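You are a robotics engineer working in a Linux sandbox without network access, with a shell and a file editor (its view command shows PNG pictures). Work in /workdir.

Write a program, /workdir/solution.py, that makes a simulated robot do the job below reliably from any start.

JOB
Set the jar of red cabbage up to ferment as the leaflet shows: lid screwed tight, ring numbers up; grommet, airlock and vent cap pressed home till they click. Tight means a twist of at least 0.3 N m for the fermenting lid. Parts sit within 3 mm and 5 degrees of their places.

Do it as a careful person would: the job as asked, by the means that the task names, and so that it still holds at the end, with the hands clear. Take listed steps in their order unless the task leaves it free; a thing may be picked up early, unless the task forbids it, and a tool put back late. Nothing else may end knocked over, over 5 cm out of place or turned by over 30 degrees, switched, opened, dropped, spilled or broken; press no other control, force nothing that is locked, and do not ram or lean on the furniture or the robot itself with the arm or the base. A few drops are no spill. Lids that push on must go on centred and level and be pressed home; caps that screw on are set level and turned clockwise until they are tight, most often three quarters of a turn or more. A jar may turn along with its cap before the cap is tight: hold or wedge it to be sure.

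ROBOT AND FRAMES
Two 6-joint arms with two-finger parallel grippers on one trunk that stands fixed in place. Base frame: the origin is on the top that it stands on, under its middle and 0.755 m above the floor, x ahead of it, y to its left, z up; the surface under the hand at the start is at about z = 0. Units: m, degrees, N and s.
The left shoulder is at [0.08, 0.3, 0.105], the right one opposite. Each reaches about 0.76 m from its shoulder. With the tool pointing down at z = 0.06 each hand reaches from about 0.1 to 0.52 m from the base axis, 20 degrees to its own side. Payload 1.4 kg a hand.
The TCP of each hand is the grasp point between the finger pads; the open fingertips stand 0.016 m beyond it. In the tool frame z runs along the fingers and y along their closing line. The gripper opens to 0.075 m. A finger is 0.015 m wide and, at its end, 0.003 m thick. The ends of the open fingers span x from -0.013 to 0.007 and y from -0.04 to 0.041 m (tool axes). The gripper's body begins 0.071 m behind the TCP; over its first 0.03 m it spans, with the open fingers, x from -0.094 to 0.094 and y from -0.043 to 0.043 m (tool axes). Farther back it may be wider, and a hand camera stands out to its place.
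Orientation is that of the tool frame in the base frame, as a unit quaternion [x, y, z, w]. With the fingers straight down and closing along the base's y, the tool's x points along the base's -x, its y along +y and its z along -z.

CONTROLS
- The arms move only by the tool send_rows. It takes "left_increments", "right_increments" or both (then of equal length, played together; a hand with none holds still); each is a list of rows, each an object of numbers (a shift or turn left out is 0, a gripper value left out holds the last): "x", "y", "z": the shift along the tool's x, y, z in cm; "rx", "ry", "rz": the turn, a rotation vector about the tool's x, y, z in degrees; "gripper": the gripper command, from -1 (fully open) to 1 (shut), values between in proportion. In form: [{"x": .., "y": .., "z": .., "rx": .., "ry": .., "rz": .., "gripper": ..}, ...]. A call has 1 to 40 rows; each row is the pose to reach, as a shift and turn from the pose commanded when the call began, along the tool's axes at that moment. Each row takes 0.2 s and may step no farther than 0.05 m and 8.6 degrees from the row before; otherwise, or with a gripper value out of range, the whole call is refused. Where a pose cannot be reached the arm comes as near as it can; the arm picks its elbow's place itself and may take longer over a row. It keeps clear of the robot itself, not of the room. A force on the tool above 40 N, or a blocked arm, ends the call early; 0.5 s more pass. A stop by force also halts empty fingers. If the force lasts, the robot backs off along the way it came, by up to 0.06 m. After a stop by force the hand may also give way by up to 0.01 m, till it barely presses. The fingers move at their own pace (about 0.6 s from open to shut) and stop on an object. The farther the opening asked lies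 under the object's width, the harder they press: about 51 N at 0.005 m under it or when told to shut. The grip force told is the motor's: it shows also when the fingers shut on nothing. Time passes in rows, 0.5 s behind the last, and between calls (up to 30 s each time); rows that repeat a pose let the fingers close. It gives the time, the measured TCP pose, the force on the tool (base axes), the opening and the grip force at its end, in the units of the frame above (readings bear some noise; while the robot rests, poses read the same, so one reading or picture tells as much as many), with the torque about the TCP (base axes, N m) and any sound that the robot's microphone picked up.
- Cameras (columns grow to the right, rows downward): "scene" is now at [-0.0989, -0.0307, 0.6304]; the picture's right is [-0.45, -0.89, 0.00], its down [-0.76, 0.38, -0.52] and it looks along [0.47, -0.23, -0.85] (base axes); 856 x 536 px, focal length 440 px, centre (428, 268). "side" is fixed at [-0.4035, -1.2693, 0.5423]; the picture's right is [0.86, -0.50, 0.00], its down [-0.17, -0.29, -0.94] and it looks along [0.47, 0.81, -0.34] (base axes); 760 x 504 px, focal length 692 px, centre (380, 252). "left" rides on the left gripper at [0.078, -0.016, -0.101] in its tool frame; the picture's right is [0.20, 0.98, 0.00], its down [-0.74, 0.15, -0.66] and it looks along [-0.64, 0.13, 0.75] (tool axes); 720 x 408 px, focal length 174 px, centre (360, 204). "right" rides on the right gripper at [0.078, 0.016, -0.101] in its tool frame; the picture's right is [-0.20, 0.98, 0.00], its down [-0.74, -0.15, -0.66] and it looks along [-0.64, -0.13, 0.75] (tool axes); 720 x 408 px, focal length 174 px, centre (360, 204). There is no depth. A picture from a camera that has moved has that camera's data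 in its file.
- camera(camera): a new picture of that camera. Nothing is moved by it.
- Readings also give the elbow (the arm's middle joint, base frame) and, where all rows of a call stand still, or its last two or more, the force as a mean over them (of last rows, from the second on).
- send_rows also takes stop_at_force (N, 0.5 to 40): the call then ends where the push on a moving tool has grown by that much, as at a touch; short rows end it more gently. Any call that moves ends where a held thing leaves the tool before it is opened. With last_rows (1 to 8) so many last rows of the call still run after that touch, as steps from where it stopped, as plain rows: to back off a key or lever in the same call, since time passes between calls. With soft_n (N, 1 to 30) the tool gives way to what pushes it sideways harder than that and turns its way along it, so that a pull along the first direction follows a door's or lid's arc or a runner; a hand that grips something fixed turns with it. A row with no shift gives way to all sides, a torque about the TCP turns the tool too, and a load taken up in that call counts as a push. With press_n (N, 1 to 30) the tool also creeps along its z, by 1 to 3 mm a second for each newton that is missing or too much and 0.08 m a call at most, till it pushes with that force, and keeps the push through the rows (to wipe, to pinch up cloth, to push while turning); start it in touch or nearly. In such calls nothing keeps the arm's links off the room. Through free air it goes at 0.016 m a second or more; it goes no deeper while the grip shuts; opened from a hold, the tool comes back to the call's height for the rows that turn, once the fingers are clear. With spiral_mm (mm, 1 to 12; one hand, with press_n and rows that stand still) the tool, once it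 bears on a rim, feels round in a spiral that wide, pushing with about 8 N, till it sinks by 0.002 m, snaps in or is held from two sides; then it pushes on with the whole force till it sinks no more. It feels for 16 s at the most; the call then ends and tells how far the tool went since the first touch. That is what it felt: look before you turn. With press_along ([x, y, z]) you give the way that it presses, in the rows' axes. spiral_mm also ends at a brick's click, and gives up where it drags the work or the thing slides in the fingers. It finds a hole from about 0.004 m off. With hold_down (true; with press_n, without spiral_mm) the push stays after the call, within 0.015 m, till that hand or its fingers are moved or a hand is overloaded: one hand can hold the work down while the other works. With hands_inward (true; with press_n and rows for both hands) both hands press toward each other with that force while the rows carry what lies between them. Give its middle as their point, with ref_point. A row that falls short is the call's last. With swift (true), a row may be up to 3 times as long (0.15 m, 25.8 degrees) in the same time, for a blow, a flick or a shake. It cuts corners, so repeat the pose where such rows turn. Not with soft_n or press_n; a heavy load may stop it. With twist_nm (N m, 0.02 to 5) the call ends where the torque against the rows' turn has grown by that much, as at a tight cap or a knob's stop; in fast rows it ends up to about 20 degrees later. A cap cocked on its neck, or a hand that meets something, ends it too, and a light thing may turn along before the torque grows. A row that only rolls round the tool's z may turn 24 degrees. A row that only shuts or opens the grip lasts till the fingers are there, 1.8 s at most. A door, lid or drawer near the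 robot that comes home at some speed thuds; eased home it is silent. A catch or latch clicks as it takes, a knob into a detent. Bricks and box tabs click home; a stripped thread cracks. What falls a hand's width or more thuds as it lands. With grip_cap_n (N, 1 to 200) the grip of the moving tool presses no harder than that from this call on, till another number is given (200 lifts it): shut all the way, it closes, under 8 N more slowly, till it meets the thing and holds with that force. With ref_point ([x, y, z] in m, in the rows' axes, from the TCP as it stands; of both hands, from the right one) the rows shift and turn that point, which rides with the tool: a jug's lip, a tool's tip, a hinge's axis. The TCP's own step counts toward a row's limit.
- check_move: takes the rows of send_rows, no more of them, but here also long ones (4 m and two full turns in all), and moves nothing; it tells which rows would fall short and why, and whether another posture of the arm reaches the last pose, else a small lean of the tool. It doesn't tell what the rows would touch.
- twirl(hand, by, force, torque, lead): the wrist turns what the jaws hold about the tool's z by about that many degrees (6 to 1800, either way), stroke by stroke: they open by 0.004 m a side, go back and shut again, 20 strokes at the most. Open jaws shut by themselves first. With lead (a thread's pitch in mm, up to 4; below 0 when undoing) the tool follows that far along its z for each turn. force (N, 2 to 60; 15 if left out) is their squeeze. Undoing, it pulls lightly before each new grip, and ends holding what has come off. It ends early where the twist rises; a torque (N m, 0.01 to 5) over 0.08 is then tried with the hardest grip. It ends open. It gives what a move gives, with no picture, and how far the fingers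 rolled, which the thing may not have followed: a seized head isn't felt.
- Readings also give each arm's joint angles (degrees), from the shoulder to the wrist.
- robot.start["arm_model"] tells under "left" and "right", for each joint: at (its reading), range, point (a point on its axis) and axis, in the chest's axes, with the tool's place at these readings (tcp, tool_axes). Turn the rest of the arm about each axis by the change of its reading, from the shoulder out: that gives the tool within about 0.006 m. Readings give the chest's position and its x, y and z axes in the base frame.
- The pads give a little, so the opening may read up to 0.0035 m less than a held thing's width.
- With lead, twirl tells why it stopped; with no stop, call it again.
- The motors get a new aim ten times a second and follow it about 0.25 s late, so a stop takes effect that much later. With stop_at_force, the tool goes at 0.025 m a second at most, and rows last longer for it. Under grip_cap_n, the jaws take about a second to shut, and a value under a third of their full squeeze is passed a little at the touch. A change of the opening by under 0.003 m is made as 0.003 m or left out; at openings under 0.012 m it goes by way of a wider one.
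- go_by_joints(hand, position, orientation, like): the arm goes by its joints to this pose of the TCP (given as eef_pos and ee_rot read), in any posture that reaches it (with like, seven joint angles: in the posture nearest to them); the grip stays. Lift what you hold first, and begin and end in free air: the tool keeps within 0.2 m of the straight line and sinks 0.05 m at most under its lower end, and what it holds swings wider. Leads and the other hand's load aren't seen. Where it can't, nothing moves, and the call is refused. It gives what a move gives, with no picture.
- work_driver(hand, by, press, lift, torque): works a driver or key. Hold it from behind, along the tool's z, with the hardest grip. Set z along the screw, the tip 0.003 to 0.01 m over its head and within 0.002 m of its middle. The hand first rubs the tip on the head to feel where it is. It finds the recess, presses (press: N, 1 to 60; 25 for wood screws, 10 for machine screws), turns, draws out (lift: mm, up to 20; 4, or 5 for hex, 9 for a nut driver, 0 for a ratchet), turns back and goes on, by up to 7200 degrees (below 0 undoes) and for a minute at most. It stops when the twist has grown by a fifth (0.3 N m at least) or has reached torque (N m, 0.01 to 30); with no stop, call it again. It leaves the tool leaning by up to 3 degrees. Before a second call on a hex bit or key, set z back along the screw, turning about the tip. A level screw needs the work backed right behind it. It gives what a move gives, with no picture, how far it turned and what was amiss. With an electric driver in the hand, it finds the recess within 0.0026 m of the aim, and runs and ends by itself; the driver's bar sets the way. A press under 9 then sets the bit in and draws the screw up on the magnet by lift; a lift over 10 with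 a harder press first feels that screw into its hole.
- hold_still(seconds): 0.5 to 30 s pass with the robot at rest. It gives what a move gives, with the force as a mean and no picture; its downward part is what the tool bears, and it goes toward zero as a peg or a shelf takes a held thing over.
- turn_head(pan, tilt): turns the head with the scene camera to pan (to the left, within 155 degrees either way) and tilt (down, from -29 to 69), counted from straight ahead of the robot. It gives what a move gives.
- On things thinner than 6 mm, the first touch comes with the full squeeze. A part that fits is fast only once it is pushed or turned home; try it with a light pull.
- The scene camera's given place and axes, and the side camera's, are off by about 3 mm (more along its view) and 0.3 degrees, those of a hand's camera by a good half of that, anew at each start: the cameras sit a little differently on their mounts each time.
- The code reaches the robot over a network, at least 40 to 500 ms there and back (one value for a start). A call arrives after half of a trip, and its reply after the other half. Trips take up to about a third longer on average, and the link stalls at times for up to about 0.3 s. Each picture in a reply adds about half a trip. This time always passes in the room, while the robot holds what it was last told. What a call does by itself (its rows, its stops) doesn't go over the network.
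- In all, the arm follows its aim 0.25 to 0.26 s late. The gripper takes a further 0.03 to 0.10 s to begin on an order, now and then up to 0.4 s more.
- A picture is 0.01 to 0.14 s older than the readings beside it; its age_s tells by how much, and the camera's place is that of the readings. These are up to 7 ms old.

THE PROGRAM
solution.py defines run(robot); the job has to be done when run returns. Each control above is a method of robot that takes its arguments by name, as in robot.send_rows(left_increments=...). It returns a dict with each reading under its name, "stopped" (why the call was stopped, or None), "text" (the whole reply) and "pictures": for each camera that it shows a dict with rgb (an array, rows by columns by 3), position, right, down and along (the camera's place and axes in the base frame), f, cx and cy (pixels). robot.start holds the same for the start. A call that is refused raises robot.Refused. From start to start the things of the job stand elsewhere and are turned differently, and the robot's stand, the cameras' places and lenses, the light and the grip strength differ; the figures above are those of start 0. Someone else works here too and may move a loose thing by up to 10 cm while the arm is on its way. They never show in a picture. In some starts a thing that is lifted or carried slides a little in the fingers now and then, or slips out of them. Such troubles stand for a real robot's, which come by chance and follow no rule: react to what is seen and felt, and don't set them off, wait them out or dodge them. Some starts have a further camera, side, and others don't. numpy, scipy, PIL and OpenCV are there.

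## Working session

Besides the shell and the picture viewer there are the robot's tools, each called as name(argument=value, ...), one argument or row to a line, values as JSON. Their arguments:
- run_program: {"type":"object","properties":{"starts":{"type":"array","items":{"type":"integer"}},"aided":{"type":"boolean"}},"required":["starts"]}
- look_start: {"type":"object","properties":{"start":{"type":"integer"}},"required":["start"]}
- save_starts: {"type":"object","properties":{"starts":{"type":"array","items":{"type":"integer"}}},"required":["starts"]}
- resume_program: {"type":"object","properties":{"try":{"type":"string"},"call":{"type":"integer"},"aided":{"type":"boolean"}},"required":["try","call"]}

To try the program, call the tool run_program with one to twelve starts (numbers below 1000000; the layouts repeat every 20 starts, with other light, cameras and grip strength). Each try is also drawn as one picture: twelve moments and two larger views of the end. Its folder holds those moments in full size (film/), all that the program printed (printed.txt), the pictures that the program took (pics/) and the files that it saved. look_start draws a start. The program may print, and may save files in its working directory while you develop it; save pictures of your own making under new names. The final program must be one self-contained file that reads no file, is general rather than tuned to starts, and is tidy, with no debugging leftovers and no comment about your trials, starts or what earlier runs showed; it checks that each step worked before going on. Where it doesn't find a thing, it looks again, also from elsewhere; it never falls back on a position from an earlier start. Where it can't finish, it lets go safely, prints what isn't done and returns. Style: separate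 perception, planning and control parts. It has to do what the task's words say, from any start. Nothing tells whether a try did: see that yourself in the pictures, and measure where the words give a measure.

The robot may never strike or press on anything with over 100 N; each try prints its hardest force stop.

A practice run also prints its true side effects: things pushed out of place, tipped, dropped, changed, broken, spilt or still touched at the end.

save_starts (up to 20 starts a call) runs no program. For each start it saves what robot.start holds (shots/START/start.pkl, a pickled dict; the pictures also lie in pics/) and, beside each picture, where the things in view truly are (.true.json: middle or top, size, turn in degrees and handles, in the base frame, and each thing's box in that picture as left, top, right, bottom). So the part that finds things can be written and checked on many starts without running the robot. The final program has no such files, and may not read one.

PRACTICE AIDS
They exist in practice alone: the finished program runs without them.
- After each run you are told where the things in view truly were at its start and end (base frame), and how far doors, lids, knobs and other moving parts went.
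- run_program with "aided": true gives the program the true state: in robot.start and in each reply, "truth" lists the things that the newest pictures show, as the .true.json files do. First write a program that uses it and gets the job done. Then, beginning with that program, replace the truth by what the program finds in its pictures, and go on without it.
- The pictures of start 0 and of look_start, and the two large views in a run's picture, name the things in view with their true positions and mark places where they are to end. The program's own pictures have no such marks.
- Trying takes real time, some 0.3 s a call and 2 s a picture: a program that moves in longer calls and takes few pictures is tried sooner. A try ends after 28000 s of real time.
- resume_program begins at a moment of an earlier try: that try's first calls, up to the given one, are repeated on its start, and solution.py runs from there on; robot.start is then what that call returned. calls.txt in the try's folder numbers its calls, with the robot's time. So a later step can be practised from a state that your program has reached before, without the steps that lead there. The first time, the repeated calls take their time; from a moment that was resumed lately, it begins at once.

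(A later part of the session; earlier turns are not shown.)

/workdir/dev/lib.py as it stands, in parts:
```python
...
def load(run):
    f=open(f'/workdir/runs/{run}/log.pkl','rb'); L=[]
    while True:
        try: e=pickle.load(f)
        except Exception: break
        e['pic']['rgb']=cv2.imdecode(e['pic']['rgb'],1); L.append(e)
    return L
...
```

```bash
cd /workdir && cat src/p4_parts.py src/p5_plan.py
```

```text
# ======================================================================================
# Perception: finding and measuring the parts
# ======================================================================================

def likeness(part, rgb):
    """How much (0 to 1) colours look like the part rather than like its surroundings."""
    colours = Colour.of(rgb)
    other = np.minimum(np.minimum(*[ground.misfit(colours) for ground in GROUNDS]) + 1, 14)
    return 1 / (1 + np.exp(np.minimum((part.colour.misfit(colours) - other) / 2, 30)))


class Edges:
    """The edges of a part that should show in a view, and where in the picture they are found."""

    def __init__(self, part, T, view, others, reach):
        self.view = view
        edges = part.shape.outline(T, view.eye)
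        seen = view.sees(edges[0], others)
        points, runs, outs, self.outer = (column[seen] for column in edges)
        self.shown = seen[edges[3]].mean()
        if not self.shown:
            return
        self.local = apply(inverse(T), points)
        at, self.normal = view.across(points, runs, outs)
        self.pixel = view.depth(T[:3, 3]) / view.focal
        self.reach = max(2.0, reach / self.pixel)
        step = max(0.5, self.reach / 30)
        band = int(np.clip(2 * MM / self.pixel, 2.5, 6) / step + 1.5)
        offsets = np.arange(-np.ceil(self.reach / step) - band - 1, np.ceil(self.reach / step) + band + 1.5) * step
        rgb = view.profiles(view.image, at, self.normal, offsets)
        like = np.cumsum(likeness(part, rgb), 1)
        inside = (like[:, band - 1:-band - 1] - like[:, :-2 * band]) / (band - 1)
        outside = (like[:, 2 * band:] - like[:, band + 1:1 - band]) / (band - 1)
        change = norm(rgb[:, 2:] - rgb[:, :-2])[:, band - 1:1 - band]
        fitting = np.where(self.outer[:, None], (0.4 + 0.6 * inside) * (1 - 0.4 * outside),
                           0.25 + 0.5 * np.maximum(inside, outside))
        self.offsets = offsets[band:-band]
        self.score = np.sqrt(change / (change + 40)) * fitting
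        offset, strength = peak(np.sqrt(change) * fitting, self.offsets, 0.8 * self.reach)
        self.target = at + offset[:, None] * self.normal
        self.trust = np.clip(strength / 1.2 - 0.7, 0, 1)
        self.contrast = (inside - outside)[:, inside.shape[1] // 2]

    def rate(self, T, steps, blur):
        """How well the picture's edges would agree with the part after each of many steps from pose T."""
        shifts = steps @ self.equations(T)[1][:, :6].T
        step = self.offsets[1] - self.offsets[0]
        score = cv2.GaussianBlur(self.score.astype(np.float32), (0, 1), blur / self.pixel / step)
        index = np.clip((shifts - self.offsets[0]) / step + 0.5, 0, len(self.offsets) - 1).astype(int)
        return score[np.arange(len(score)), index].mean(1) * self.shown

    def equations(self, T):
        """Misses in pixels, and their change with the part's pose and with the camera's."""
        points = apply(T, self.local)
        slope = self.view.slope(points, self.normal)
        rows = np.c_[slope, np.cross(points - T[:3, 3], slope), -slope, np.cross(slope, points - self.view.eye)]
        return dot(self.target - self.view.project(points), self.normal), rows


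class Sighting:
    """Where a part is taken to be, and how well pictures bear that out.

    `match` is the share of its outline that has the part's colour on the inside only, `sharp` the
    share that lies on an edge of the picture, and `shown` how many whole outlines were in sight.
    """

    def __init__(self, part, T, cov):
        self.part, self.T, self.cov = part, T, cov
        self.match = self.sharp = self.shown = 0.0

    @property
    def place(self):
        return self.T[:3, 3]

    @property
    def axis(self):
        return self.T[:3, 2]

    @property
    def solid(self):
        return Solid(self.part.shape, self.T)

    @property
    def quality(self):
        return (0.4 * self.match + 0.6 * self.sharp) * min(1.0, 0.5 + self.shown / 2)

    def judge(self, found):
        self.edges = found
        if found:
            weights = [edges.shown / edges.pixel for edges in found]
            fits = [edges.trust * (np.abs(edges.equations(self.T)[0]) < 0.9) for edges in found]
            self.shown = sum(edges.shown for edges in found)
            self.match = np.average([edges.contrast[edges.outer].mean() for edges in found], weights=weights)
            self.sharp = np.average([fit.mean() for fit in fits], weights=weights)


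def roughly(guess, views, others=()):
    """The pose, of those that the guess allows, at which most of the part's edges show in the views."""
    rng = np.random.default_rng(0)
    found = [Edges(guess.part, guess.T, view, others, 14 * MM) for view in views]
    found = [edges for edges in found if edges.shown > 0.08]
    mean, spread, prior = np.zeros(6), guess.cov, np.linalg.inv(guess.cov)
    for blur in (1.2, 0.8, 0.5) if found else ():
        steps = rng.multivariate_normal(mean, spread, 700)
        score = sum(edges.rate(guess.T, steps, blur * MM) for edges in found) / sum(edges.shown for edges in found)
        elite = steps[np.argsort(0.002 * dot(steps, steps @ prior) - score)[:15]]
        mean, spread = elite[:8].mean(0), np.cov(elite.T) + 0.1 * spread
    return Sighting(guess.part, nudged(guess.T, mean), guess.cov)


def fit_parts(guesses, views, others=(), reaches=(3, 2, 1.2, 1)):
    """Fits the poses of parts, and of the cameras too, to the parts' edges in the views.
    Gives the parts where they lie for the first view."""
    sightings = [Sighting(guess.part, guess.T, guess.cov) for guess in guesses]
    cameras = [copy.copy(view) for view in views]
    unknowns, firsts = sightings + cameras, list(guesses) + list(views)
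    prior = block_diag(*[np.linalg.inv(first.cov) for first in firsts])
    for reach in reaches:
        found = []
        for i, sighting in enumerate(sightings):
            rest = [other.solid for other in sightings if other is not sighting] + list(others)
            for j, camera in enumerate(cameras, len(sightings)):
                edges = Edges(sighting.part, sighting.T, camera, rest, reach * MM)
                if edges.shown > 0.08:
                    found.append((sighting, edges, np.r_[6 * i:6 * i + 6, 6 * j:6 * j + 6]))
        for _ in range(3):
            information = prior.copy()
            pull = prior @ np.concatenate([difference(first.T, now.T) for first, now in zip(firsts, unknowns)])
            for sighting, edges, index in found:
                misses, rows = edges.equations(sighting.T)
                weight = edges.trust * robust_weight(misses, 0.6 * edges.reach) / (0.4 * edges.reach) ** 2
                information[np.ix_(index, index)] += rows.T @ (rows * weight[:, None])
                pull[index] += rows.T @ (weight * misses)
            for unknown, step in zip(unknowns, np.linalg.solve(information, pull).reshape(-1, 6)):
                unknown.T = nudged(unknown.T, step)
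    cov = np.linalg.inv(information)
    for i, sighting in enumerate(sightings):
        sighting.judge([edges for owner, edges, _ in found if owner is sighting])
        sighting.cov = cov[6 * i:6 * i + 6, 6 * i:6 * i + 6]
        sighting.world_T = sighting.T
        sighting.T = views[0].T @ inverse(cameras[0].T) @ sighting.T
    return sightings


def ways_to_rest(part, spot):
    """Guesses at how a part rests near a spot: on the board, on the table or across the board's edge."""
    beyond = np.abs(spot[:2]) - BOARD_HALF
    outward = np.eye(3)[beyond.argmax()] * np.sign(spot)
    shape, beyond = part.shape, beyond.max()
    headings = np.arange(8) * np.pi / 4
    axes = [] if part is AIRLOCK else [UP]
    if part in (AIRLOCK, GROMMET, FLOAT):
        axes += list(np.c_[np.cos(headings), np.sin(headings), np.zeros(8)])
    guesses = []
    for axis in axes:
        ways = [(BOARD_TOP, axis, 1)] if beyond < 12 * MM else []
        if beyond > min(shape.radius, shape.height) - 15 * MM:
            ways.append((0, axis, 1))
        if -10 * MM < beyond < shape.radius + 10 * MM and axis is UP:
            ways.append((0, UP + outward * BOARD_TOP / (shape.radius + max(beyond, 0)), 3))
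        for level, leaning, doubt in ways:
            T = along_axis(spot * (1, 1, 0), leaning)
            T[2, 3] = level - apply(T, shape.corners)[:, 2].min()
            tilt = 2 * DEG * doubt if axis is UP else np.array([5, 5, 15]) * DEG
            guesses.append(Sighting(part, T, spread_of((6 * MM, 6 * MM, doubt * MM), tilt)))
    return guesses


def blobs(part, view):
    """Spots on the table where the view shows a patch of about the part's colour and size."""
    mask = (likeness(part, cv2.GaussianBlur(view.image, (0, 0), 0.8)) > 0.5).astype(np.uint8)
    mask = cv2.morphologyEx(cv2.morphologyEx(mask, cv2.MORPH_CLOSE, np.ones((3, 3))), cv2.MORPH_OPEN, np.ones((3, 3)))
    _, _, stats, centres = cv2.connectedComponentsWithStats(mask)
    rays = np.c_[(centres[1:] - view.centre) / view.focal, np.ones(len(centres) - 1)]
    depth = (BOARD_TOP + 6 * MM - view.eye[2]) / np.minimum(rays @ view.T[2, :3], -1e-3)
    spots = view.eye + depth[:, None] * rays @ view.T[:3, :3].T
    area = stats[1:, cv2.CC_STAT_AREA] * (depth / view.focal) ** 2 / norm(rays)
    share = area / (np.pi * part.shape.radius * max(part.shape.radius, part.shape.height / 2))
    fits = (share > 0.2) & (share < 2.5) & (np.abs(spots[:, :2]) < WORK_AREA).all(1) & view.sees(spots)
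    return spots[fits], np.exp(-np.log(share[fits]) ** 2)


def sharpest(views, point, count, others=()):
    """The views that show a point best, each from another direction."""
    points = point + np.r_[np.eye(3), -np.eye(3)[:2]] * 12 * MM
    worth = np.array([view.sees(points, others).mean() ** 2 * view.focal / norm(point - view.eye) * (view.fit > 0.5)
                      for view in views]) * np.linspace(0.8, 1, len(views))
    rays = np.array([view.eye - point for view in views])
    chosen = []
    while len(chosen) < count and worth.any():
        chosen.append(worth.argmax())
        worth *= np.clip(angle_between(rays, rays[chosen[-1]]) / (30 * DEG) - 0.1, 0, 1)
    return [views[i] for i in chosen]


def examine(part, views, spot, others=()):
    """The best fit of a part that rests near a spot, whichever way it lies."""
    def best_first(sightings):
        return sorted(sightings, key=lambda sighting: -sighting.quality)

    guesses = ways_to_rest(part, spot)
    if not views:
        return guesses[0]
    tries = best_first(fit_parts([roughly(guess, views[:3], others)], views[:3], others, (3, 1.5))[0] for guess in guesses)
    tries = [fit_parts([Sighting(part, rough.T, spread_of((6 * MM, 6 * MM, doubt * MM), 2 * doubt * DEG))], views, others)[0]
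             for rough in tries[:2] for doubt in (1.5, 6)]
    return best_first(tries)[0]


def search(part, views, others=()):
    """The best sighting of a part that rests anywhere in the views, or None."""
    spots, worth = (np.concatenate(column) for column in zip(*[blobs(part, view) for view in views]))
    for body in others:
        worth = worth * (body.distance(spots) > 0)
    best = None
    for _ in range(5):
        near = norm(spots[:, None] - spots) < 15 * MM
        if not worth.any() or (best and best.quality > 0.7):
            break
        group = near[(near @ worth * (worth > 0)).argmax()]
        spot = np.average(spots[group], 0, worth[group])
        sighting = examine(part, sharpest(views, spot, 4, others), spot, others)
        worth = worth * ~group
        if sighting.quality > (best.quality if best else 0.3):
            best = sighting
    return best


# ======================================================================================
# Planning
# ======================================================================================

TRAVEL_GAP = 22 * MM
HOVER = 65 * MM
TURNS = np.arange(72) * 5 * DEG
SIDE_LEANS = np.array([75, 65, 85, 55, 95, 110, -75, -65, -85, -55, -95, -110]) * DEG


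def skin(block, spacing):
    """Points on the edges of a block and across its faces."""
    a, b = block.corners[np.array([(t[i - 1], t[i]) for t in ConvexHull(block.corners).simplices for i in range(3)]).T]
    points = np.concatenate([block.corners] + [np.linspace(p, q, int(norm(q - p) / spacing) + 2) for p, q in zip(a, b)])
    first = np.unique(np.round(points / spacing), axis=0, return_index=True)[1]
    return points[np.union1d(first, np.arange(len(block.corners)))]


class Body:
    """An arm with its hand, and what that holds, as points that must keep clear of things."""

    FINGER = np.concatenate([points[(points[:, 2] > -12 * MM) == tip] for points, tip in
                             ((skin(FINGERS[1], 4 * MM), True), (skin(FINGERS[1], 12 * MM), False))])
    HAND = np.concatenate([skin(block, 24 * MM) for block in HAND_BODY + HAND_CAMERA])
    LINKS = {i: points[points[:, 0] > (0.1 if i == 1 else -1)]
             for i, points in ((i, skin(ARM_LINKS[i], 45 * MM)) for i in (1, 2, 3))}

    def __init__(self, model, opening, held=None):
        self.model = model
        finger = self.FINGER + (0, opening / 2, 0)
        exact = np.concatenate([finger, finger * (1, -1, 1)] + ([held.corners] if held else []))
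        self.points = np.concatenate([exact, self.HAND])
        self.pads = np.repeat([0, 6 * MM, 10 * MM], [len(exact), len(self.HAND), sum(map(len, self.LINKS.values()))])

    def gaps(self, q, obstacles):
        """For each posture, the gap to the table and to each obstacle, as far as it is small."""
        frames = self.model.chain(np.atleast_2d(q))
        points = np.concatenate([apply(frames[-1], self.points)] + [apply(frames[i], p) for i, p in self.LINKS.items()], 1)
        lows, highs, far = points.min(1), points.max(1), 40 * MM
        gaps = np.full((len(points), len(obstacles) + 1), far - 10 * MM)
        gaps[:, -1] = np.minimum(gaps[:, -1], (points[..., 2] - self.pads).min(1))
        for k, obstacle in enumerate(obstacles):
            low, high = obstacle.corners.min(0) - far, obstacle.corners.max(0) + far
            close = np.flatnonzero(((lows < high) & (highs > low)).all(1))
            i, j = np.nonzero(((points[close] > low) & (points[close] < high)).all(-1))
            np.minimum.at(gaps[:, k], close[i], obstacle.distance(points[close[i], j]) - self.pads[j])
        return gaps

    def cost(self, poses, obstacles, least_gap=0.5 * MM):
        """How awkward each series of tool poses is, by nearness to joint limits and obstacles."""
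        q = self.model.joints_for(poses)
        margin = self.model.arm.margin(q).min(1)
        cost, able = np.full(len(q), np.inf), margin > 2.5 * DEG
        if able.any():
            gaps = self.gaps(q[able].reshape(-1, 6), obstacles).reshape(able.sum(), q.shape[1], -1).min(1)
            crowding = np.exp(-np.maximum(gaps, 0) / (5 * MM)).sum(1)
            cost[able] = np.where(gaps.min(1) > least_gap, 2 * crowding + 2 * np.exp(-margin[able] / (8 * DEG)), np.inf)
        return cost + 0.3 * np.square(np.nan_to_num(q[:, 0, 4:])).sum(1)


def between(arm, a, b, spacing):
    """Postures on the straight way from one to another, evenly and closely enough to check."""
    tools = arm.forward(np.linspace(a, b, 8))
    length = max(norm(np.diff(tools[:, :3, 3], axis=0)).sum(), 0.13 * np.abs(b - a).max())
    return np.linspace(a, b, int(length / spacing) + 2)


def route(body, start, goal, obstacles, rng):
    """Postures between which the arm can go straight from start to goal, or None."""
    arm = body.model.arm
    nodes = np.array([start, goal])
    needs = np.minimum(TRAVEL_GAP, body.gaps(nodes, obstacles) - 2 * MM)

    def clear(i, j):
        need = np.min([needs[k] for k in (i, j) if k < 2] + [np.full(needs.shape[1], TRAVEL_GAP)], 0)
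        return (body.gaps(between(arm, nodes[i], nodes[j], 12 * MM), obstacles) >= need).all()

    if clear(0, 1):
        return nodes
    for spread in (15, 30, 45):
        share = np.clip(rng.uniform(-0.3, 1.3, (300, 1)), 0, 1)
        tried = start + share * (goal - start) + rng.normal(size=(300, 6)) * spread * DEG * (1, 1, 1, 1, 0.5, 0.5)
        tried = tried[arm.margin(tried) > 4 * DEG]
        nodes = np.concatenate([nodes[:2], tried[body.gaps(tried, obstacles).min(1) > TRAVEL_GAP + 5 * MM][:70]])
        lengths = norm((nodes[:, None] - nodes) * (1, 1, 1, 0.7, 0.5, 0.3)) + 0.1
        checked = set()
        for _ in range(120):
            before = dijkstra(lengths, indices=0, return_predecessors=True)[1]
            if before[1] < 0:
                break
            way = [1]
            while way[0]:
                way.insert(0, before[way[0]])
            for i, j in zip(way, way[1:]):
                if (i, j) not in checked and not clear(i, j):
                    lengths[i, j] = lengths[j, i] = np.inf
                    break
                checked.add((i, j))
            else:
                return nodes[way]
    return None


def hold_of(step, lean):
    """A part's pose in the tool frame when the fingers meet its axis at a lean."""
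    down = np.array([np.sin(lean), 0, np.cos(lean)])
    touch = np.array([2, 0, 10] if abs(lean) < 45 * DEG else [2, 0, 7]) * MM
    height = step.tips + ((FINGER[:5] - touch) @ down).max()
    return pose(touch + down * (height - step.part.shape.height / 2)) @ turn(Y, np.pi + lean)


def tool_for(part_pose, hold, like):
    """The tool pose that gives a held part a pose, turned about the part's axis to be most like another."""
    rest = inverse(part_pose) @ like @ hold
    return part_pose @ turn(Z, np.arctan2(rest[1, 0] - rest[0, 1], rest[0, 0] + rest[1, 1])) @ inverse(hold)


def backed(tool, distance):
    """Tool pose(s) lifted as straight up as can be without a shift along the fingers' closing line."""
    closing = tool[..., :3, 1]
    return pose(tool[..., :3, 3] + distance * unit(UP - closing * closing[..., 2:]), tool[..., :3, :3])


def opening_for(step, room):
    return min(FULL_OPENING, step.width + room)


class Grasp:
    """A way to take a part: by which hand, how it then lies in the hand, and the tool's pose."""

    def __init__(self, side, hold, tool, opening, cost):
        self.side, self.hold, self.tool, self.opening, self.cost = side, hold, tool, opening, cost


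def best_grasp(side, model, step, hold, part_pose, obstacles):
    """The least awkward turn about a resting part's axis from which to take it with a given hold."""
    tools = part_pose @ turn(Z, TURNS) @ inverse(hold)
    tools = tools[tools[:, 2, 2] < -0.6]
    options = [Grasp(side, hold, None, None, np.inf)]
    for room, surcharge in ((18 * MM, 0), (9 * MM, 0.7)) if len(tools) else ():
        opening = opening_for(step, room)
        cost = Body(model, opening).cost(np.stack([backed(tools, d) for d in (0, 20 * MM, HOVER)], 1), obstacles)
        cost = cost + surcharge + 4 * np.square(tools[:, 2, 1])
        options.append(Grasp(side, hold, tools[cost.argmin()], opening, cost.min()))
    return min(options, key=lambda grasp: grasp.cost)


def deepest(step):
    """How far down the fingers take a part."""
    return step.entry - (step.tips - 3 * MM) if step.finish == "drop" else step.seat


def clockwise_runs(able):
    """For each of the turns, how many of the next ones clockwise are possible."""
    runs = np.zeros(len(able))
    for _ in range(len(able)):
        runs = np.where(able, np.roll(runs, 1) + 1, 0)
    return runs


def best_placing(model, step, hold, base_pose, obstacles):
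    """The tool pose with which a held part is best brought home, and what that costs."""
    heights = (deepest(step), step.entry + 14 * MM)
    tools = np.stack([step.goal(base_pose, h) @ turn(Z, TURNS) @ inverse(hold) for h in heights], 1)
    cost = Body(model, opening_for(step, 8 * MM)).cost(tools, obstacles, -0.5 * MM)
    if step.finish == "screw":
        runs = np.minimum(clockwise_runs(np.isfinite(cost)) * TURNS[1], 200 * DEG)
        cost = np.where(runs > 60 * DEG, 0.3 * cost + 200 * DEG - runs, np.inf)
    return tools[cost.argmin(), 0], cost.min()


def plan_transfer(models, step, part_pose, base_pose, obstacles_for):
    """The best grasp of a part after which it can be put in its place, or None."""
    lying = abs(part_pose[2, 2]) < 0.6
    grasps = []
    for side in SIDES:
        obstacles = obstacles_for(side)
        for rank, lean in enumerate(SIDE_LEANS if lying else step.leans):
            hold = hold_of(step, lean)
            grasp = best_grasp(side, models[side], step, hold, part_pose, obstacles + [Solid(step.part.shape, part_pose)])
            if np.isfinite(grasp.cost):
                grasp.cost += 0.15 * rank + best_placing(models[side], step, hold, base_pose, obstacles)[1]
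                grasps.append(grasp)
    return min((grasp for grasp in grasps if np.isfinite(grasp.cost)), key=lambda grasp: grasp.cost, default=None)


def vantages(model, lens, points, other_eye, hiding, obstacles, rng):
    """Postures, best first, from which a hand's camera sees some points well and from another
    side than the other eye does. The lens is any view of that camera."""
    count, middle = 12000, points.mean(0)
    around, up, distance = (rng.uniform(*span, count) for span in ((-np.pi, np.pi), (8 * DEG, 35 * DEG), (0.11, 0.22)))
    eyes = middle + distance[:, None] * np.c_[np.cos(up) * np.cos(around), np.cos(up) * np.sin(around), np.sin(up)]
    q = rng.uniform(-1, 1, (count, 6)) * (0, 0, 0, 45, 60, 100) * DEG + (0, 0, 0, 55 * DEG, 0, 0)
    q[:, 0] = np.arctan2(*(apply(inverse(model.base), [middle])[0] - model.arm.foot)[1::-1])
    cameras = pose(eyes, (model.chain(q)[-1] @ model.lens())[:, :3, :3])
    at = lens.project(points, cameras)
    ahead = apply(inverse(cameras), [middle])[:, 0]
    q = model.joints_for(cameras @ inverse(model.lens()))
    good = ((at > 15) & (at < lens.size - 15)).all((1, 2)) & (ahead[:, 2] > 0.05) & (model.arm.margin(q) > 6 * DEG)
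    across = np.abs(np.cross(unit((eyes - middle) * (1, 1, 0)), unit((other_eye - middle) * (1, 1, 0)))[:, 2])
    worth = good * across / (distance + 0.05) / np.sqrt(np.abs(unit(ahead)[:, 2]))
    best = np.argsort(-worth)[:min(good.sum(), 500)]
    best = best[Body(model, FULL_OPENING).gaps(q[best], obstacles).min(1) > TRAVEL_GAP][:60] if len(best) else best
    for i in best:
        blocks = hiding + model.blocks(q[i], FULL_OPENING, False)
        worth[i] *= np.mean(~np.any([block.hides(eyes[i], points) for block in blocks], 0)) ** 2
    return q[best[np.argsort(-worth[best])]]


def standing(model, side, heading, reach, height, lean, roll=0, swing=0):
    """A posture by the tool's heading inward from its shoulder, its reach, height and lean (degrees)."""
    inward = DEG if side == "right" else -DEG
    place = model.arm.foot * (1, 1, 0) + (reach * np.cos(heading * inward), reach * np.sin(heading * inward), height)
    return model.arm.joints_for(pose(place) @ turn(Z, (heading + swing) * inward) @ turn(Y, np.pi - lean * DEG)
                                @ turn(Z, roll * inward))
```

```bash
cd /workdir && cat src/p6_control.py dev/hooks.py dev/lib.py dev/e_common.py dev/e5.py dev/e6.py dev/build.sh dev/t10.py dev/t18.py; ls; ls runs 2>/dev/null | tail -30
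```

```text
# ======================================================================================
# Control
# ======================================================================================

STIFFNESS = np.array([80.0, 80.0, 80.0, 10.0, 10.0, 10.0])
FRICTION = np.array([0.25, 0.45, 0.55, 0.37, 0.42, 0.25]) * DEG
SCATTER = np.array([0.13, 0.16, 0.25, 0.16, 0.11, 0.13]) * DEG
ROWS_PER_CALL = 40


class Trouble(Exception):
    """A step did not go as planned."""


class Interrupted(Trouble):
    """The robot ended a move early."""


class Hand:
    """Moves one arm. Its joints are soft and stick, so each is aimed ahead of where it is to go by
    a lead that is learnt on the way, and forces are made by aiming the joints farther still."""

    def __init__(self, rig, side, arm):
        self.rig, self.side, self.arm = rig, side, arm
        self.aim = self.q
        self.bias, self.way, self.load = np.zeros((3, 6))

    def reading(self, name):
        return self.rig.readings[f"{self.side}_{name}"]

    @property
    def q(self):
        return self.arm.joints_for(pose(self.reading("eef_pos"), Rotation.from_quat(self.reading("ee_rot")).as_matrix()))

    @property
    def opening(self):
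        return self.reading("grip_width")

    @property
    def model(self):
        return self.rig.sight.models[self.side]

    @property
    def tool(self):
        return self.model.tool(self.q)

    def jump(self, q):
        """Goes to a posture by the robot's own planner, which makes the aim exactly known."""
        T = self.arm.forward(q)
        self.rig.call("go_by_joints", hand=self.side, position=T[:3, 3].tolist(),
                      orientation=Rotation.from_matrix(T[:3, :3]).as_quat().tolist())
        self.way = np.sign(q - self.aim) * (np.abs(q - self.aim) > 3 * FRICTION)
        self.aim = q

    def send(self, aims, gripper=None, **options):
        """Plays joint aims as rows."""
        aims = np.clip(aims, self.arm.low + 0.2 * DEG, self.arm.high - 0.2 * DEG)
        for first in range(0, len(aims), ROWS_PER_CALL):
            part = aims[first:first + ROWS_PER_CALL]
            steps = inverse(self.arm.forward(self.aim)) @ self.arm.forward(part)
            values = np.c_[steps[:, :3, 3] * 100, spin_vector(steps[:, :3, :3]) / DEG]
            rows = [dict(zip(("x", "y", "z", "rx", "ry", "rz"), row)) for row in values.tolist()]
            if gripper is not None:
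                rows = [dict(row, gripper=gripper) for row in rows]
            reply = self.rig.call("send_rows", **{f"{self.side}_increments": rows}, **options)
            self.aim = part[-1]
            why = reply["stopped"] or next((key for key in reply if "approached as far" in key), None)
            if why:
                self.aim, self.way, self.load = self.q + self.bias, np.zeros(6), np.zeros(6)
                raise Interrupted(why)

    def follow(self, path, loads=None, since=None, rest=1):
        """Passes through the postures of a path, one a row, with extra joint torques if given."""
        loads = np.zeros_like(path) if loads is None else loads
        aims = []
        for step, q, load in zip(np.diff(path, axis=0, prepend=[self.q if since is None else since]), path, loads):
            self.way = np.clip(self.way + step / (0.02 * DEG), -1, 1)
            aims.append(q + self.bias + FRICTION * self.way + load / STIFFNESS)
        self.load = loads[-1]
        self.send(np.array(aims + aims[-1:] * rest))

    def travel(self, path):
        """Follows a path through free air and learns the joints' leads from where they end."""
        self.follow(path)
        self.bias += 0.35 * np.clip(path[-1] - self.q, -DEG, DEG) * (np.abs(self.way) > 0.99)

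    def settle(self, q, measure, tolerance, tries=6):
        """Corrects the posture till its error, as the rows of the measure weigh it, is within the
        tolerance. Every move scatters, so only the joints that help most are moved."""
        for _ in range(tries):
            now = self.q
            error = measure @ (q - now)
            if norm(error) < tolerance:
                return True
            options = []
            for chosen in np.transpose(grid(*[(False, True)] * 6))[1:]:
                step = np.zeros(6)
                step[chosen] = np.linalg.lstsq(measure[:, chosen], error, rcond=None)[0]
                cost = norm(error - measure @ step) ** 2 + ((measure * SCATTER * chosen) ** 2).sum()
                options.append((cost if self.arm.margin(now + step) > DEG else np.inf, step))
            step = min(options, key=lambda option: option[0])[1]
            self.way = np.sign(step)
            self.follow((now + step)[None], rest=0)
            self.bias += 0.25 * np.clip(now + step - self.q, -DEG, DEG) * (step != 0)
        return norm(measure @ (q - self.q)) < tolerance

    def grip(self, opening, force=200):
        """Moves the fingers to an opening; they stop on what is between them with at most that force."""
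        command = float(np.clip(1 - 2 * opening / FULL_OPENING, -1, 1))
        self.send(np.array([self.aim] * 3), command, grip_cap_n=force)


class Rig:
    """The robot: its latest readings, its two hands and its cameras."""

    def __init__(self, robot):
        self.robot, self.readings, self.sounds = robot, robot.start, []
        chest = np.round(robot.start["chest position"], 3)
        arms = {side: Arm(robot.start["arm_model"][side], chest) for side in SIDES}
        self.sight = Sight(arms, robot.start["pictures"])
        self.hands = {side: Hand(self, side, arms[side]) for side in SIDES}

    def call(self, control, **arguments):
        try:
            reply = getattr(self.robot, control)(**arguments)
        except self.robot.Refused as refusal:
            raise Trouble(f"{control} was refused: {refusal}")
        if "clock" in reply:
            self.readings = reply
        return reply

    def picture(self, camera):
        return self.call("camera", camera=camera)["pictures"][camera]

    def look(self, camera, picture=None):
        return self.sight.view(camera, picture or self.picture(camera),
                               {side: hand.q for side, hand in self.hands.items()},
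                               {side: hand.opening for side, hand in self.hands.items()})


# ---- dev hooks
import pickle as _pk, time as _time
np.set_printoptions(linewidth=200,precision=2,suppress=True)
_LOG=[]; _TRUTH={}; _txt=open('log.txt','w')
def say(*a): print(*a,file=_txt,flush=True)
_call=Rig.call
def _c(self,control,**k):
    r=_call(self,control,**k)
    for t in r.get('truth',[]) or []: _TRUTH[t['name']]=t
    if r.get('stopped'): say('STOPPED',r['stopped'])
    for key in r:
        if key not in self.robot.start and key not in('pictures',) and 'mean force' not in key and 'joints allow' not in key and key!='taken': say('  key',key,r[key])
    return r
Rig.call=_c
_look=Rig.look
_pf=open('log.pkl','wb')
def _l(self,camera,picture=None):
    p=picture or self.picture(camera)
    v=_look(self,camera,p)
    p=dict(p); p['rgb']=cv2.imencode('.png',p['rgb'],[cv2.IMWRITE_PNG_COMPRESSION,1])[1]
    v.n=len(_LOG); _LOG.append(1)
    _pk.dump(dict(tag=getattr(self,'tag',''),cam=camera,pic=p,last={k:x for k,x in self.readings.items() if k not in('pictures','text','truth')},truth=dict(_TRUTH),T=v.T,fit=v.fit,base=self.sight.base,states={k:m.state.copy() for k,m in self.sight.models.items()}),_pf); _pf.flush()
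    say('pic',v.n,camera,getattr(self,'tag',''),'fit %.2f'%v.fit,'t=%.0f'%self.readings['clock'])
    return v
Rig.look=_l
import glob,pickle,json,sys,time,os
exec(''.join(open(f).read() for f in sorted(glob.glob('/workdir/src/p*.py'))))
sys.path.insert(0,'/workdir/dev')
from mont import mont
np.set_printoptions(linewidth=200,precision=3,suppress=True)
def rd(l,h): return pose(l[h+'_eef_pos'],Rotation.from_quat(l[h+'_ee_rot']).as_matrix())
def start(s): return pickle.load(open(f'/workdir/shots/{s%20}/start.pkl','rb'))
def truth0(s): return {t['name']:t for c in('side','left','right','scene') for t in json.load(open(f'/workdir/shots/{s%20}/pics/000_{c}.true.json'))['things']}
def draw(v,curves=(),scale=1,crop=None,blocks=False,gamma=1):
    im=cv2.resize((np.clip(v.image/255,0,1)**gamma*255).astype(np.uint8),None,fx=scale,fy=scale,interpolation=cv2.INTER_CUBIC)
    if blocks:
        for b in v.blocks:
            if v.depth(b.corners).min()>0.005:
                cv2.polylines(im,[cv2.convexHull(np.clip((v.project(b.corners)+.5)*scale,-1e4,1e4).astype(np.int32))],True,(0,255,255),1)
    for P,col in curves:
        P=np.asarray(P)
        if len(P)==0: continue
        uv=v.project(P[v.depth(P)>0.01]) if P.shape[1]==3 else P
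        for p in (uv+0.5)*scale-0.5:
            if np.abs(p).max()<1e4: cv2.circle(im,(int(round(p[0]*16)),int(round(p[1]*16))),10,col,-1,cv2.LINE_AA,4)
    if crop is not None:
        c=(np.array(crop)*scale).astype(int); im=cv2.copyMakeBorder(im,600,600,600,600,cv2.BORDER_CONSTANT)[c[1]+600:c[3]+600,c[0]+600:c[2]+600]
    return im
def filepic(path):
    from PIL import Image
    d=json.load(open(path[:-4]+'.json')); d['rgb']=np.array(Image.open(path).convert('RGB')); return d
def load(run):
    f=open(f'/workdir/runs/{run}/log.pkl','rb'); L=[]
    while True:
        try: e=pickle.load(f)
        except Exception: break
        e['pic']['rgb']=cv2.imdecode(e['pic']['rgb'],1); L.append(e)
    return L
def replay(run,upto=None):
    """views of a logged run, localised anew"""
    st=pickle.load(open(f'/workdir/runs/{run}/start.pkl','rb')); L=load(run)[:upto]
    arms={h:Arm(st['arm_model'][h],np.array([0,0,.105])) for h in SIDES}
    S=Sight(arms,{c:filepic(f'/workdir/runs/{run}/pics/000_{c}.png') for c in SIDES}); S.anchor(filepic(f'/workdir/runs/{run}/pics/000_scene.png')); V=[]
    for e in L:
        J={h:arms[h].joints_for(rd(e['last'],h)) for h in SIDES}
        v=S.view(e['cam'],e['pic'],J,{h:e['last'][h+'_grip_width'] for h in SIDES}); v.e=e; v.tag=e['tag']; v.run=run; V.append(v)
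        v.tools={h:S.models[h].tool(J[h]) for h in SIDES}; del e['pic']
    return S,V
def tw(v,name):
    t=v.e['truth']; return np.array(t[name]['centre'])-np.r_[t['fermenting board']['centre'][:2],0]
RUNS=['014_start25','014_start32','014_start36','014_start29','014_start31','014_start22','009_start0']
def posture(hand,az,r,z,lean,roll=0,swing=0):
    s=1 if hand.side=='right' else -1
    a=s*az*DEG; p=hand.arm.foot*(1,1,0)+[r*np.cos(a),r*np.sin(a),z]
    return hand.arm.joints_for(pose(p)@turn(Z,a+s*swing*DEG)@turn(Y,np.pi-lean*DEG)@turn(Z,s*roll*DEG))
def jpath(hand,q):
    q0=hand.q
    for n in range(1,200):
        P=q0+(q-q0)*np.linspace(0,1,n+1)[:,None]; T=hand.arm.forward(P)
        if norm(np.diff(T[:,:3,3],axis=0)).max()<0.03 and Rotation.from_matrix((inverse(T[:-1])@T[1:])[:,:3,:3]).magnitude().max()<6*DEG: return P[1:]
def run(robot):
    rig=Rig(robot); _pk.dump({k:v for k,v in robot.start.items() if k!='pictures'},open('start.pkl','wb'))
    for t in robot.start.get('truth',[]): _TRUTH[t['name']]=t
    assert rig.sight.anchor(robot.start['pictures']['scene'])
    for c in('scene','left','right'): rig.tag='start'; rig.look(c,robot.start['pictures'][c])
    rig.tag='survey'
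    for h in rig.hands.values():
        h.jump(posture(h,0,.3,.2,20)); say(h.side,'jump miss',(h.aim-h.q)/DEG,h.way)
        for p in((25,.40,.26,35,30,-20),(55,.22,.2,15,-20),(0,.25,.2,16,0),(-30,.22,.2,16,0)):
            q=posture(h,*p); h.travel(jpath(h,q)); rig.look(h.side)
    rig.look('scene')
    for name in ['press plate','stoneware weight','fermenting lid','day counter ring','airlock float','grommet','airlock','vent cap']:
        if name not in _TRUTH: continue
        c=np.array(_TRUTH[name]['centre']); h=rig.hands['left' if c[1]>0 else 'right']
        o=rig.hands['right' if c[1]>0 else 'left']; pk=posture(o,-30,.22,.2,16)
        if np.abs(o.q-pk).max()>.1: o.travel(jpath(o,pk))
        d=c[:2]-h.arm.foot[:2]; r=norm(d); az=np.arctan2(d[1],d[0])/DEG*(1 if h.side=='right' else -1)
        w=apply(rig.sight.base,[c])[0]; rig.tag=name
        cam=w[:2]-unit(d)*0.09; close=np.abs(w[:2]).max()<0.085
        hi=posture(h,az,r,.2,20 if r<.42 else 35); lo=posture(h,az,r,c[2]+.075 if not close else .17,12 if r<.42 else 25)
        if h.arm.margin(hi)<0.02 or h.arm.margin(lo)<0.02: continue
        try:
            h.travel(jpath(h,hi)); rig.look(h.side); h.travel(jpath(h,lo))
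            if name in('grommet','press plate','vent cap'):
                e=[]; F=h.arm.chain(lo); J=h.arm.jacobian(F,F[-1][:3,3]); M=np.r_[J[:2]-np.outer(J[:2,1]/J[2,1],J[2]),J[2:3]*.15,J[3:]*.012]
                for k in range(6):
                    e.append('%.2f'%(norm(M@(lo-h.q))*1e3))
                    if h.settle(lo,M,.0004,tries=1): e.append('%.2f'%(norm(M@(lo-h.q))*1e3)); break
                say(name,' '.join(e),'bias',h.bias/DEG)
            rig.look(h.side); h.travel(jpath(h,hi))
        except Trouble as t: say('trouble',t)
def run(robot):
    rig=Rig(robot); L,R=rig.hands['left'],rig.hands['right']; D=[]
    q0={L:posture(L,0,.3,.2,25),R:posture(R,0,.4,.17,30)}
    for h in (L,R): h.jump(q0[h])
    sg=np.array([1,1,-1,1,1,1]); np.set_printoptions(formatter={'float':lambda x:'%5.2f'%x})
    def both(tag,d,cart=False,**k):
        for h in (L,R):
            aims=q0[h]+np.array(d)[:,None]*sg*DEG if not cart else h.arm.joints_for(pose(np.array(d)*MM)@h.arm.forward(q0[h]))
            st=inverse(h.arm.forward(h.aim))@h.arm.forward(aims); h.aim=aims[-1]
            k[h.side+'_increments']=[dict(zip(("x","y","z","rx","ry","rz"),r)) for r in np.c_[st[:,:3,3]*100,spin_vector(st[:,:3,:3])/DEG].tolist()]
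        r=rig.call('send_rows',**k); say(tag,*[difference(h.arm.forward(h.q),h.arm.forward(q0[h]))/np.repeat([MM,DEG],3) for h in(L,R)],L.reading('wrist_force')); return r
    for i in range(7): both('A',[-2,-2,-2,0,0])
    for i in range(6): r=both('h',[0])
    say(r['text'])
    for i in range(4): both('away',[-2,-2]); both('back',[0,0])
    for i in range(5): both('long',[-2,-2,-2]+[0]*12)
    for z in range(0,14): both('z%d'%z,[(0,0,z*.7)],True)
#!/bin/bash
# build.sh [extra files]: concatenates src + extras into solution.py
cd /workdir; cat src/p*.py "$@" > solution.py; python3 -m py_compile solution.py && wc -l solution.py
from lib import *
def crop(v,s,size=220,extra=()):
    c=v.project(s.place[None])[0]; r=s.part.shape.reach*1.35*v.focal/v.depth(s.place)*max(1,norm(s.place-v.eye)/v.depth(s.place))**.7
    sc=size/2/r; M=np.array([[sc,0,size/2-sc*c[0]],[0,sc,size/2-sc*c[1]]])
    im=cv2.warpAffine((np.clip(v.image/255,0,1)**.75*255).astype(np.uint8),M,(size,size),flags=cv2.INTER_CUBIC)
    for q in (s,*extra):
      P,_,_,outer=q.part.shape.outline(q.T,v.eye); ok=v.sees(P)
      for p,o in zip(v.project(P[ok])@M[:,:2].T+M[:,2],outer[ok]): cv2.circle(im,(int(p[0]*16),int(p[1]*16)),12,(255,0,255) if o else (0,255,255),-1,cv2.LINE_AA,4)
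    return im
if __name__=='__main__':
  ims=[]; out={}
  for run in RUNS:
    S,V=replay(run); sv=[v for v in V if v.tag in('start','survey')]; others=[]; line=run
    for p in (PLATE,RING,CAP,FLOAT,WEIGHT,LID,AIRLOCK,GROMMET):
        t=time.time(); s=search(p,sv,others); t=time.time()-t
        if s is None: line+=f' | {p.name[-5:]} NONE'; ims.append(np.zeros((220,220,3),np.uint8)); continue
        others.append(s.solid); tr=sv[-1].e['truth'].get(p.name)
        line+=f' | {p.name[-5:]} q{s.match:.2f},{s.sharp:.2f} '+('e%.1f t%d/%d'%(norm(s.world_T[:3,3]-tw(sv[-1],p.name))*1e3,angle_between(s.axis,UP)/DEG,tr['tilt']) if tr else '')+f' {t:.1f}s'
        s.T=s.world_T; ims.append(crop(s.edges[0].view,s)); out[run,p.name]=s.T
    print(line)
  mont(ims,'v/a.png',8); pickle.dump(out,open('dev/poses.pkl','wb'))
from lib import *
def true_pose(t,b):
    c=np.array(t['centre'])-b; tilt=t['tilt']*DEG
    if tilt>1: return along_axis(c,np.r_[np.sin(tilt)*np.array([np.cos(t['yaw']*DEG),np.sin(t['yaw']*DEG)])*SIGN,np.cos(tilt)])
    be=np.abs(c[:2])-BOARD_HALF; return along_axis(c,UP*np.cos(tilt)+np.eye(3)[be.argmax()]*np.sign(c)*np.sin(tilt))
SIGN=-1
def world(s):
    st=start(s); t=truth0(s); b=np.array(t['fermenting board']['centre'])*(1,1,0); base=pose(-b)
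    models={h:ArmModel(Arm(st['arm_model'][h],np.array([0,0,.105])),base,View(h,st['pictures'][h]).told) for h in SIDES}
    return st,base,models,{p:true_pose(t[p.name],b) for p in PARTS if p.name in t}
if __name__=='__main__':
  P=pickle.load(open('dev/poses.pkl','rb'))
  for run in RUNS: T=P[run,'airlock']; print(round(np.arctan2(T[1,2],T[0,2])/DEG),truth0(int(run.split('start')[1]))['airlock']['yaw'],end='; ')
  print(len(Body.FINGER),len(Body.HAND),[len(p) for p in Body.LINKS.values()])
  for s in map(int,sys.argv[1:]):
    st,base,models,loose=world(s); stack={JAR:pose((0,0,JAR_RIM))}; line=f'{s:2d}'; t0=time.time()
    for step in LEAFLET:
        T=loose.pop(step.part,None)
        obs=[BOARD,HOLDER,CABBAGE,JAR_WALL,*SOCKETS,*BACKDROP,HEAD_POST.moved(base)]+[Solid(p.shape,x) for p,x in (*loose.items(),*stack.items())]
        g=None if T is None else plan_transfer(models,step,T,stack[step.base],lambda side:obs)
        line+=' %s:'%step.part.name.split()[-1][:2]+('%s%4d c%.1f o%d'%(g.side[0],round(np.arctan2(-g.hold[0,2],-g.hold[2,2])/DEG),g.cost,(g.opening-step.width)*1e3+.5) if g else '------NONE----')
        stack[step.part]=step.goal(stack[step.base],step.seat)
    print(line,'%.0fs'%(time.time()-t0),flush=True)
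__pycache__
dev
kin0.py
kin1.py
pics
runs
shots
solution.py
src
start0
v
002_start4
003_start4
004_start4
005_start1
005_start3
006_start13
007_start13
008_start9
009_start0
010_start0
011_start0
012_start0
013_start0
014_start22
014_start25
014_start26
014_start27
014_start29
014_start31
014_start32
014_start36
```

View /workdir/start0/pics/000_scene.png

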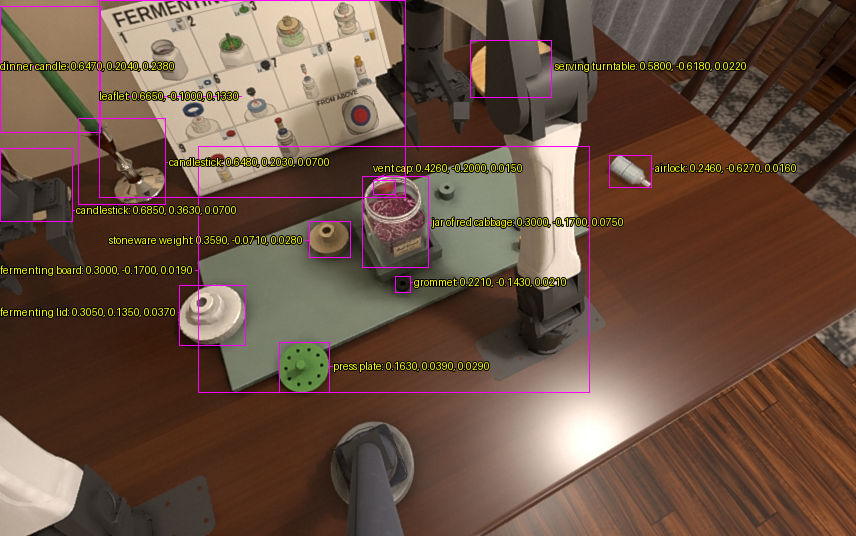

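```bash
cd /workdir && python3 - <<'E'
import json
for t in json.load(open('shots/0/pics/000_scene.true.json'))['things']: print(t)
E
cat runs/014_start22/printed.txt | head -30; ls runs/014_start22; ls v | head -50; timeout 500 python3 dev/t18.py 3 4 5 6 7 8 9 10 11 12 13 14 15 16 17 18 19
```

```text
{'name': 'press plate', 'centre': [0.163, 0.039, 0.029], 'size': [0.07, 0.07, 0.042], 'yaw': 141.0, 'tilt': 15, 'foot_top_z': [-0.004, 0.063], 'box': [279, 342, 329, 392]}
{'name': 'stoneware weight', 'centre': [0.359, -0.071, 0.028], 'size': [0.066, 0.066, 0.031], 'yaw': 69.0, 'tilt': 0, 'foot_top_z': [0.012, 0.043], 'box': [309, 221, 350, 257]}
{'name': 'day counter ring', 'centre': [0.288, -0.486, 0.015], 'size': [0.052, 0.052, 0.01], 'yaw': 140.0, 'tilt': 24, 'foot_top_z': [-0.005, 0.035]}
{'name': 'airlock float', 'centre': [0.201, -0.357, 0.026], 'size': [0.02, 0.02, 0.028], 'yaw': -103.0, 'tilt': 0, 'foot_top_z': [0.012, 0.04]}
{'name': 'fermenting lid', 'centre': [0.305, 0.135, 0.037], 'size': [0.091, 0.089, 0.049], 'yaw': -39.0, 'tilt': 0, 'foot_top_z': [0.012, 0.061], 'box': [179, 285, 245, 345]}
{'name': 'grommet', 'centre': [0.221, -0.143, 0.021], 'size': [0.024, 0.023, 0.017], 'yaw': 6.0, 'tilt': 0, 'foot_top_z': [0.012, 0.029], 'box': [395, 276, 410, 292]}
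{'name': 'airlock', 'centre': [0.246, -0.627, 0.016], 'size': [0.032, 0.032, 0.077], 'yaw': -76.0, 'tilt': 90, 'foot_top_z': [-0.003, 0.036], 'box': [609, 155, 651, 187]}
{'name': 'vent cap', 'centre': [0.426, -0.2, 0.015], 'size': [0.04, 0.04, 0.011], 'yaw': -26.0, 'tilt': 31, 'foot_top_z': [-0.003, 0.033], 'box': [373, 180, 395, 194]}
{'name': 'jar of red cabbage', 'centre': [0.3, -0.17, 0.075], 'size': [0.088, 0.088, 0.125], 'yaw': -90.0, 'tilt': 0, 'foot_top_z': [0.012, 0.137], 'box': [362, 176, 428, 267]}
{'name': 'fermenting board', 'centre': [0.3, -0.17, 0.019], 'size': [0.62, 0.24, 0.038], 'yaw': -90.0, 'tilt': 0, 'foot_top_z': [0.0, 0.038], 'box': [198, 146, 589, 392]}
{'name': 'candlestick', 'centre': [0.648, 0.203, 0.07], 'size': [0.09, 0.09, 0.14], 'yaw': -88.0, 'tilt': 0, 'foot_top_z': [0.0, 0.14], 'box': [78, 118, 165, 204]}
{'name': 'dinner candle', 'centre': [0.647, 0.204, 0.238], 'size': [0.241, 0.021, 0.022], 'yaw': 97.0, 'tilt': 92, 'foot_top_z': [0.117, 0.359], 'box': [0, 6, 100, 132]}
{'name': 'candlestick', 'centre': [0.685, 0.363, 0.07], 'size': [0.09, 0.09, 0.14], 'yaw': -95.0, 'tilt': 0, 'foot_top_z': [0.0, 0.14], 'box': [0, 148, 72, 221]}
{'name': 'dinner candle', 'centre': [0.684, 0.365, 0.238], 'size': [0.241, 0.021, 0.022], 'yaw': 89.0, 'tilt': 92, 'foot_top_z': [0.117, 0.359]}
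{'name': 'leaflet', 'centre': [0.665, -0.1, 0.133], 'size': [0.42, 0.193, 0.265], 'yaw': -90.0, 'tilt': 0, 'foot_top_z': [0.0, 0.265], 'box': [99, 0, 405, 197]}
{'name': 'serving turntable', 'centre': [0.58, -0.618, 0.022], 'moves': 'turns', 'axis': [0.0, 0.0, 1.0], 'pivot': [0.58, -0.618, 0.016], 'now': -0.0, 'shut_open': [0.0, 360.0], 'box': [470, 40, 551, 97]}
calls.txt
film
film.png
log.pkl
log.txt
pics
printed.txt
solution.py
start.pkl
a.png
b.png
leaf.png
m0.png
m12.png
m16.png
m4.png
m8.png
-144 39.0; 162 -17.0; -137 -48.0; -135 134.0; -152 117.0; 95 -110.0; 11 -76.0; 106 133 [37, 70, 32]
 3 pl:r  22 c1.3 o18 we:l  22 c2.9 o18 li:r  25 c3.5 o18 ri:r  18 c3.0 o18 gr:r  32 c6.7 o18 ai:r  75 c2.8 o18 fl:r  36 c2.4 o18 ca:r  36 c2.9 o18 3s
 4 pl:l  22 c1.3 o18 we:l  22 c3.1 o18 li:l  25 c3.5 o18 ri:r  25 c2.7 o18 gr:r  25 c4.3 o18 ai:r -65 c8.6 o18 fl:r  36 c2.6 o18 ca:r  36 c2.9 o18 2s
 5 pl:r  22 c1.2 o18 we:l  22 c3.0 o18 li:l  25 c4.1 o18 ri:------NONE---- gr:r  25 c4.9 o18 ai:r -65 c3.7 o18 fl:r  36 c2.7 o18 ca:r  30 c3.1 o18 3s
 6 pl:l  22 c1.3 o18 we:l  22 c2.9 o18 li:l  25 c3.8 o18 ri:r  25 c3.1 o18 gr:------NONE---- ai:r  75 c6.5 o9 fl:r  36 c2.6 o18 ca:r  36 c2.9 o18 2s
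 7 pl:r  22 c1.2 o18 we:l  30 c4.0 o18 li:r  25 c3.5 o18 ri:r  18 c3.2 o18 gr:r  25 c4.2 o18 ai:r -65 c4.0 o18 fl:r  36 c2.4 o18 ca:r  36 c8.5 o18 3s
 8 pl:l  22 c2.0 o18 we:l  30 c3.4 o18 li:l  25 c4.1 o18 ri:r  32 c5.5 o18 gr:r  32 c6.9 o18 ai:------NONE---- fl:r  36 c3.1 o18 ca:r  36 c2.9 o18 3s
 9 pl:l  22 c1.3 o18 we:l  22 c2.9 o18 li:l  25 c3.7 o18 ri:r  25 c2.9 o18 gr:r  32 c4.6 o18 ai:r  65 c2.9 o18 fl:r  36 c2.5 o18 ca:r  36 c4.8 o18 3s
10 pl:l  22 c1.2 o18 we:l  30 c3.2 o18 li:l  25 c3.6 o18 ri:r  25 c2.9 o18 gr:r  25 c4.3 o18 ai:------NONE---- fl:r  36 c2.5 o18 ca:l  36 c2.9 o18 2s
11 pl:r  22 c1.2 o18 we:l  22 c3.1 o18 li:r  25 c3.5 o18 ri:r  25 c2.7 o18 gr:r  25 c4.5 o18 ai:r  85 c2.0 o18 fl:r  36 c2.7 o18 ca:r  36 c2.1 o18 2s
12 pl:l  22 c1.2 o18 we:l  15 c2.5 o18 li:l  18 c3.3 o18 ri:l  25 c2.8 o18 gr:l  25 c5.5 o18 ai:l -65 c3.9 o18 fl:r  85 c5.2 o18 ca:l  36 c3.0 o18 3s
13 pl:r  22 c1.2 o18 we:l  22 c2.9 o18 li:r  18 c3.3 o18 ri:r  32 c3.1 o18 gr:r  25 c4.3 o18 ai:r  75 c4.8 o9 fl:r  36 c2.4 o18 ca:r  30 c3.1 o18 2s
14 pl:l  22 c1.2 o18 we:l  15 c2.5 o18 li:l  18 c3.3 o18 ri:------NONE---- gr:l  25 c4.2 o18 ai:l  75 c2.8 o18 fl:l  36 c2.6 o18 ca:l  36 c3.3 o18 3s
15 pl:r  22 c1.2 o18 we:l  22 c3.0 o18 li:l  25 c4.1 o18 ri:r  32 c6.5 o18 gr:r  25 c4.5 o18 ai:r  85 c1.9 o18 fl:r  36 c2.3 o18 ca:r  30 c3.7 o18 2s
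16 pl:r  22 c1.4 o18 we:l  22 c2.6 o18 li:l  25 c3.4 o18 ri:r  25 c2.9 o18 gr:r  25 c5.5 o18 ai:r  65 c2.8 o18 fl:r  85 c6.5 o9 ca:l  36 c2.9 o18 2s
17 pl:l  22 c1.3 o18 we:l  30 c3.3 o18 li:l  25 c3.7 o18 ri:r  25 c2.8 o18 gr:r  25 c4.2 o18 ai:l -55 c6.5 o18 fl:r  36 c3.6 o18 ca:l  36 c2.9 o18 2s
18 pl:r  22 c1.3 o18 we:l  15 c2.7 o18 li:l  25 c3.5 o18 ri:r  25 c2.9 o18 gr:r  25 c4.6 o18 ai:r  75 c2.0 o18 fl:l  36 c3.1 o18 ca:r  36 c3.3 o18 3s
19 pl:l  22 c1.3 o18 we:l  22 c3.1 o18 li:l  25 c3.6 o18 ri:r  25 c3.0 o18 gr:r  25 c4.5 o18 ai:r -65 c3.7 o18 fl:r  36 c3.9 o18 ca:r  30 c2.9 o18 3s
```

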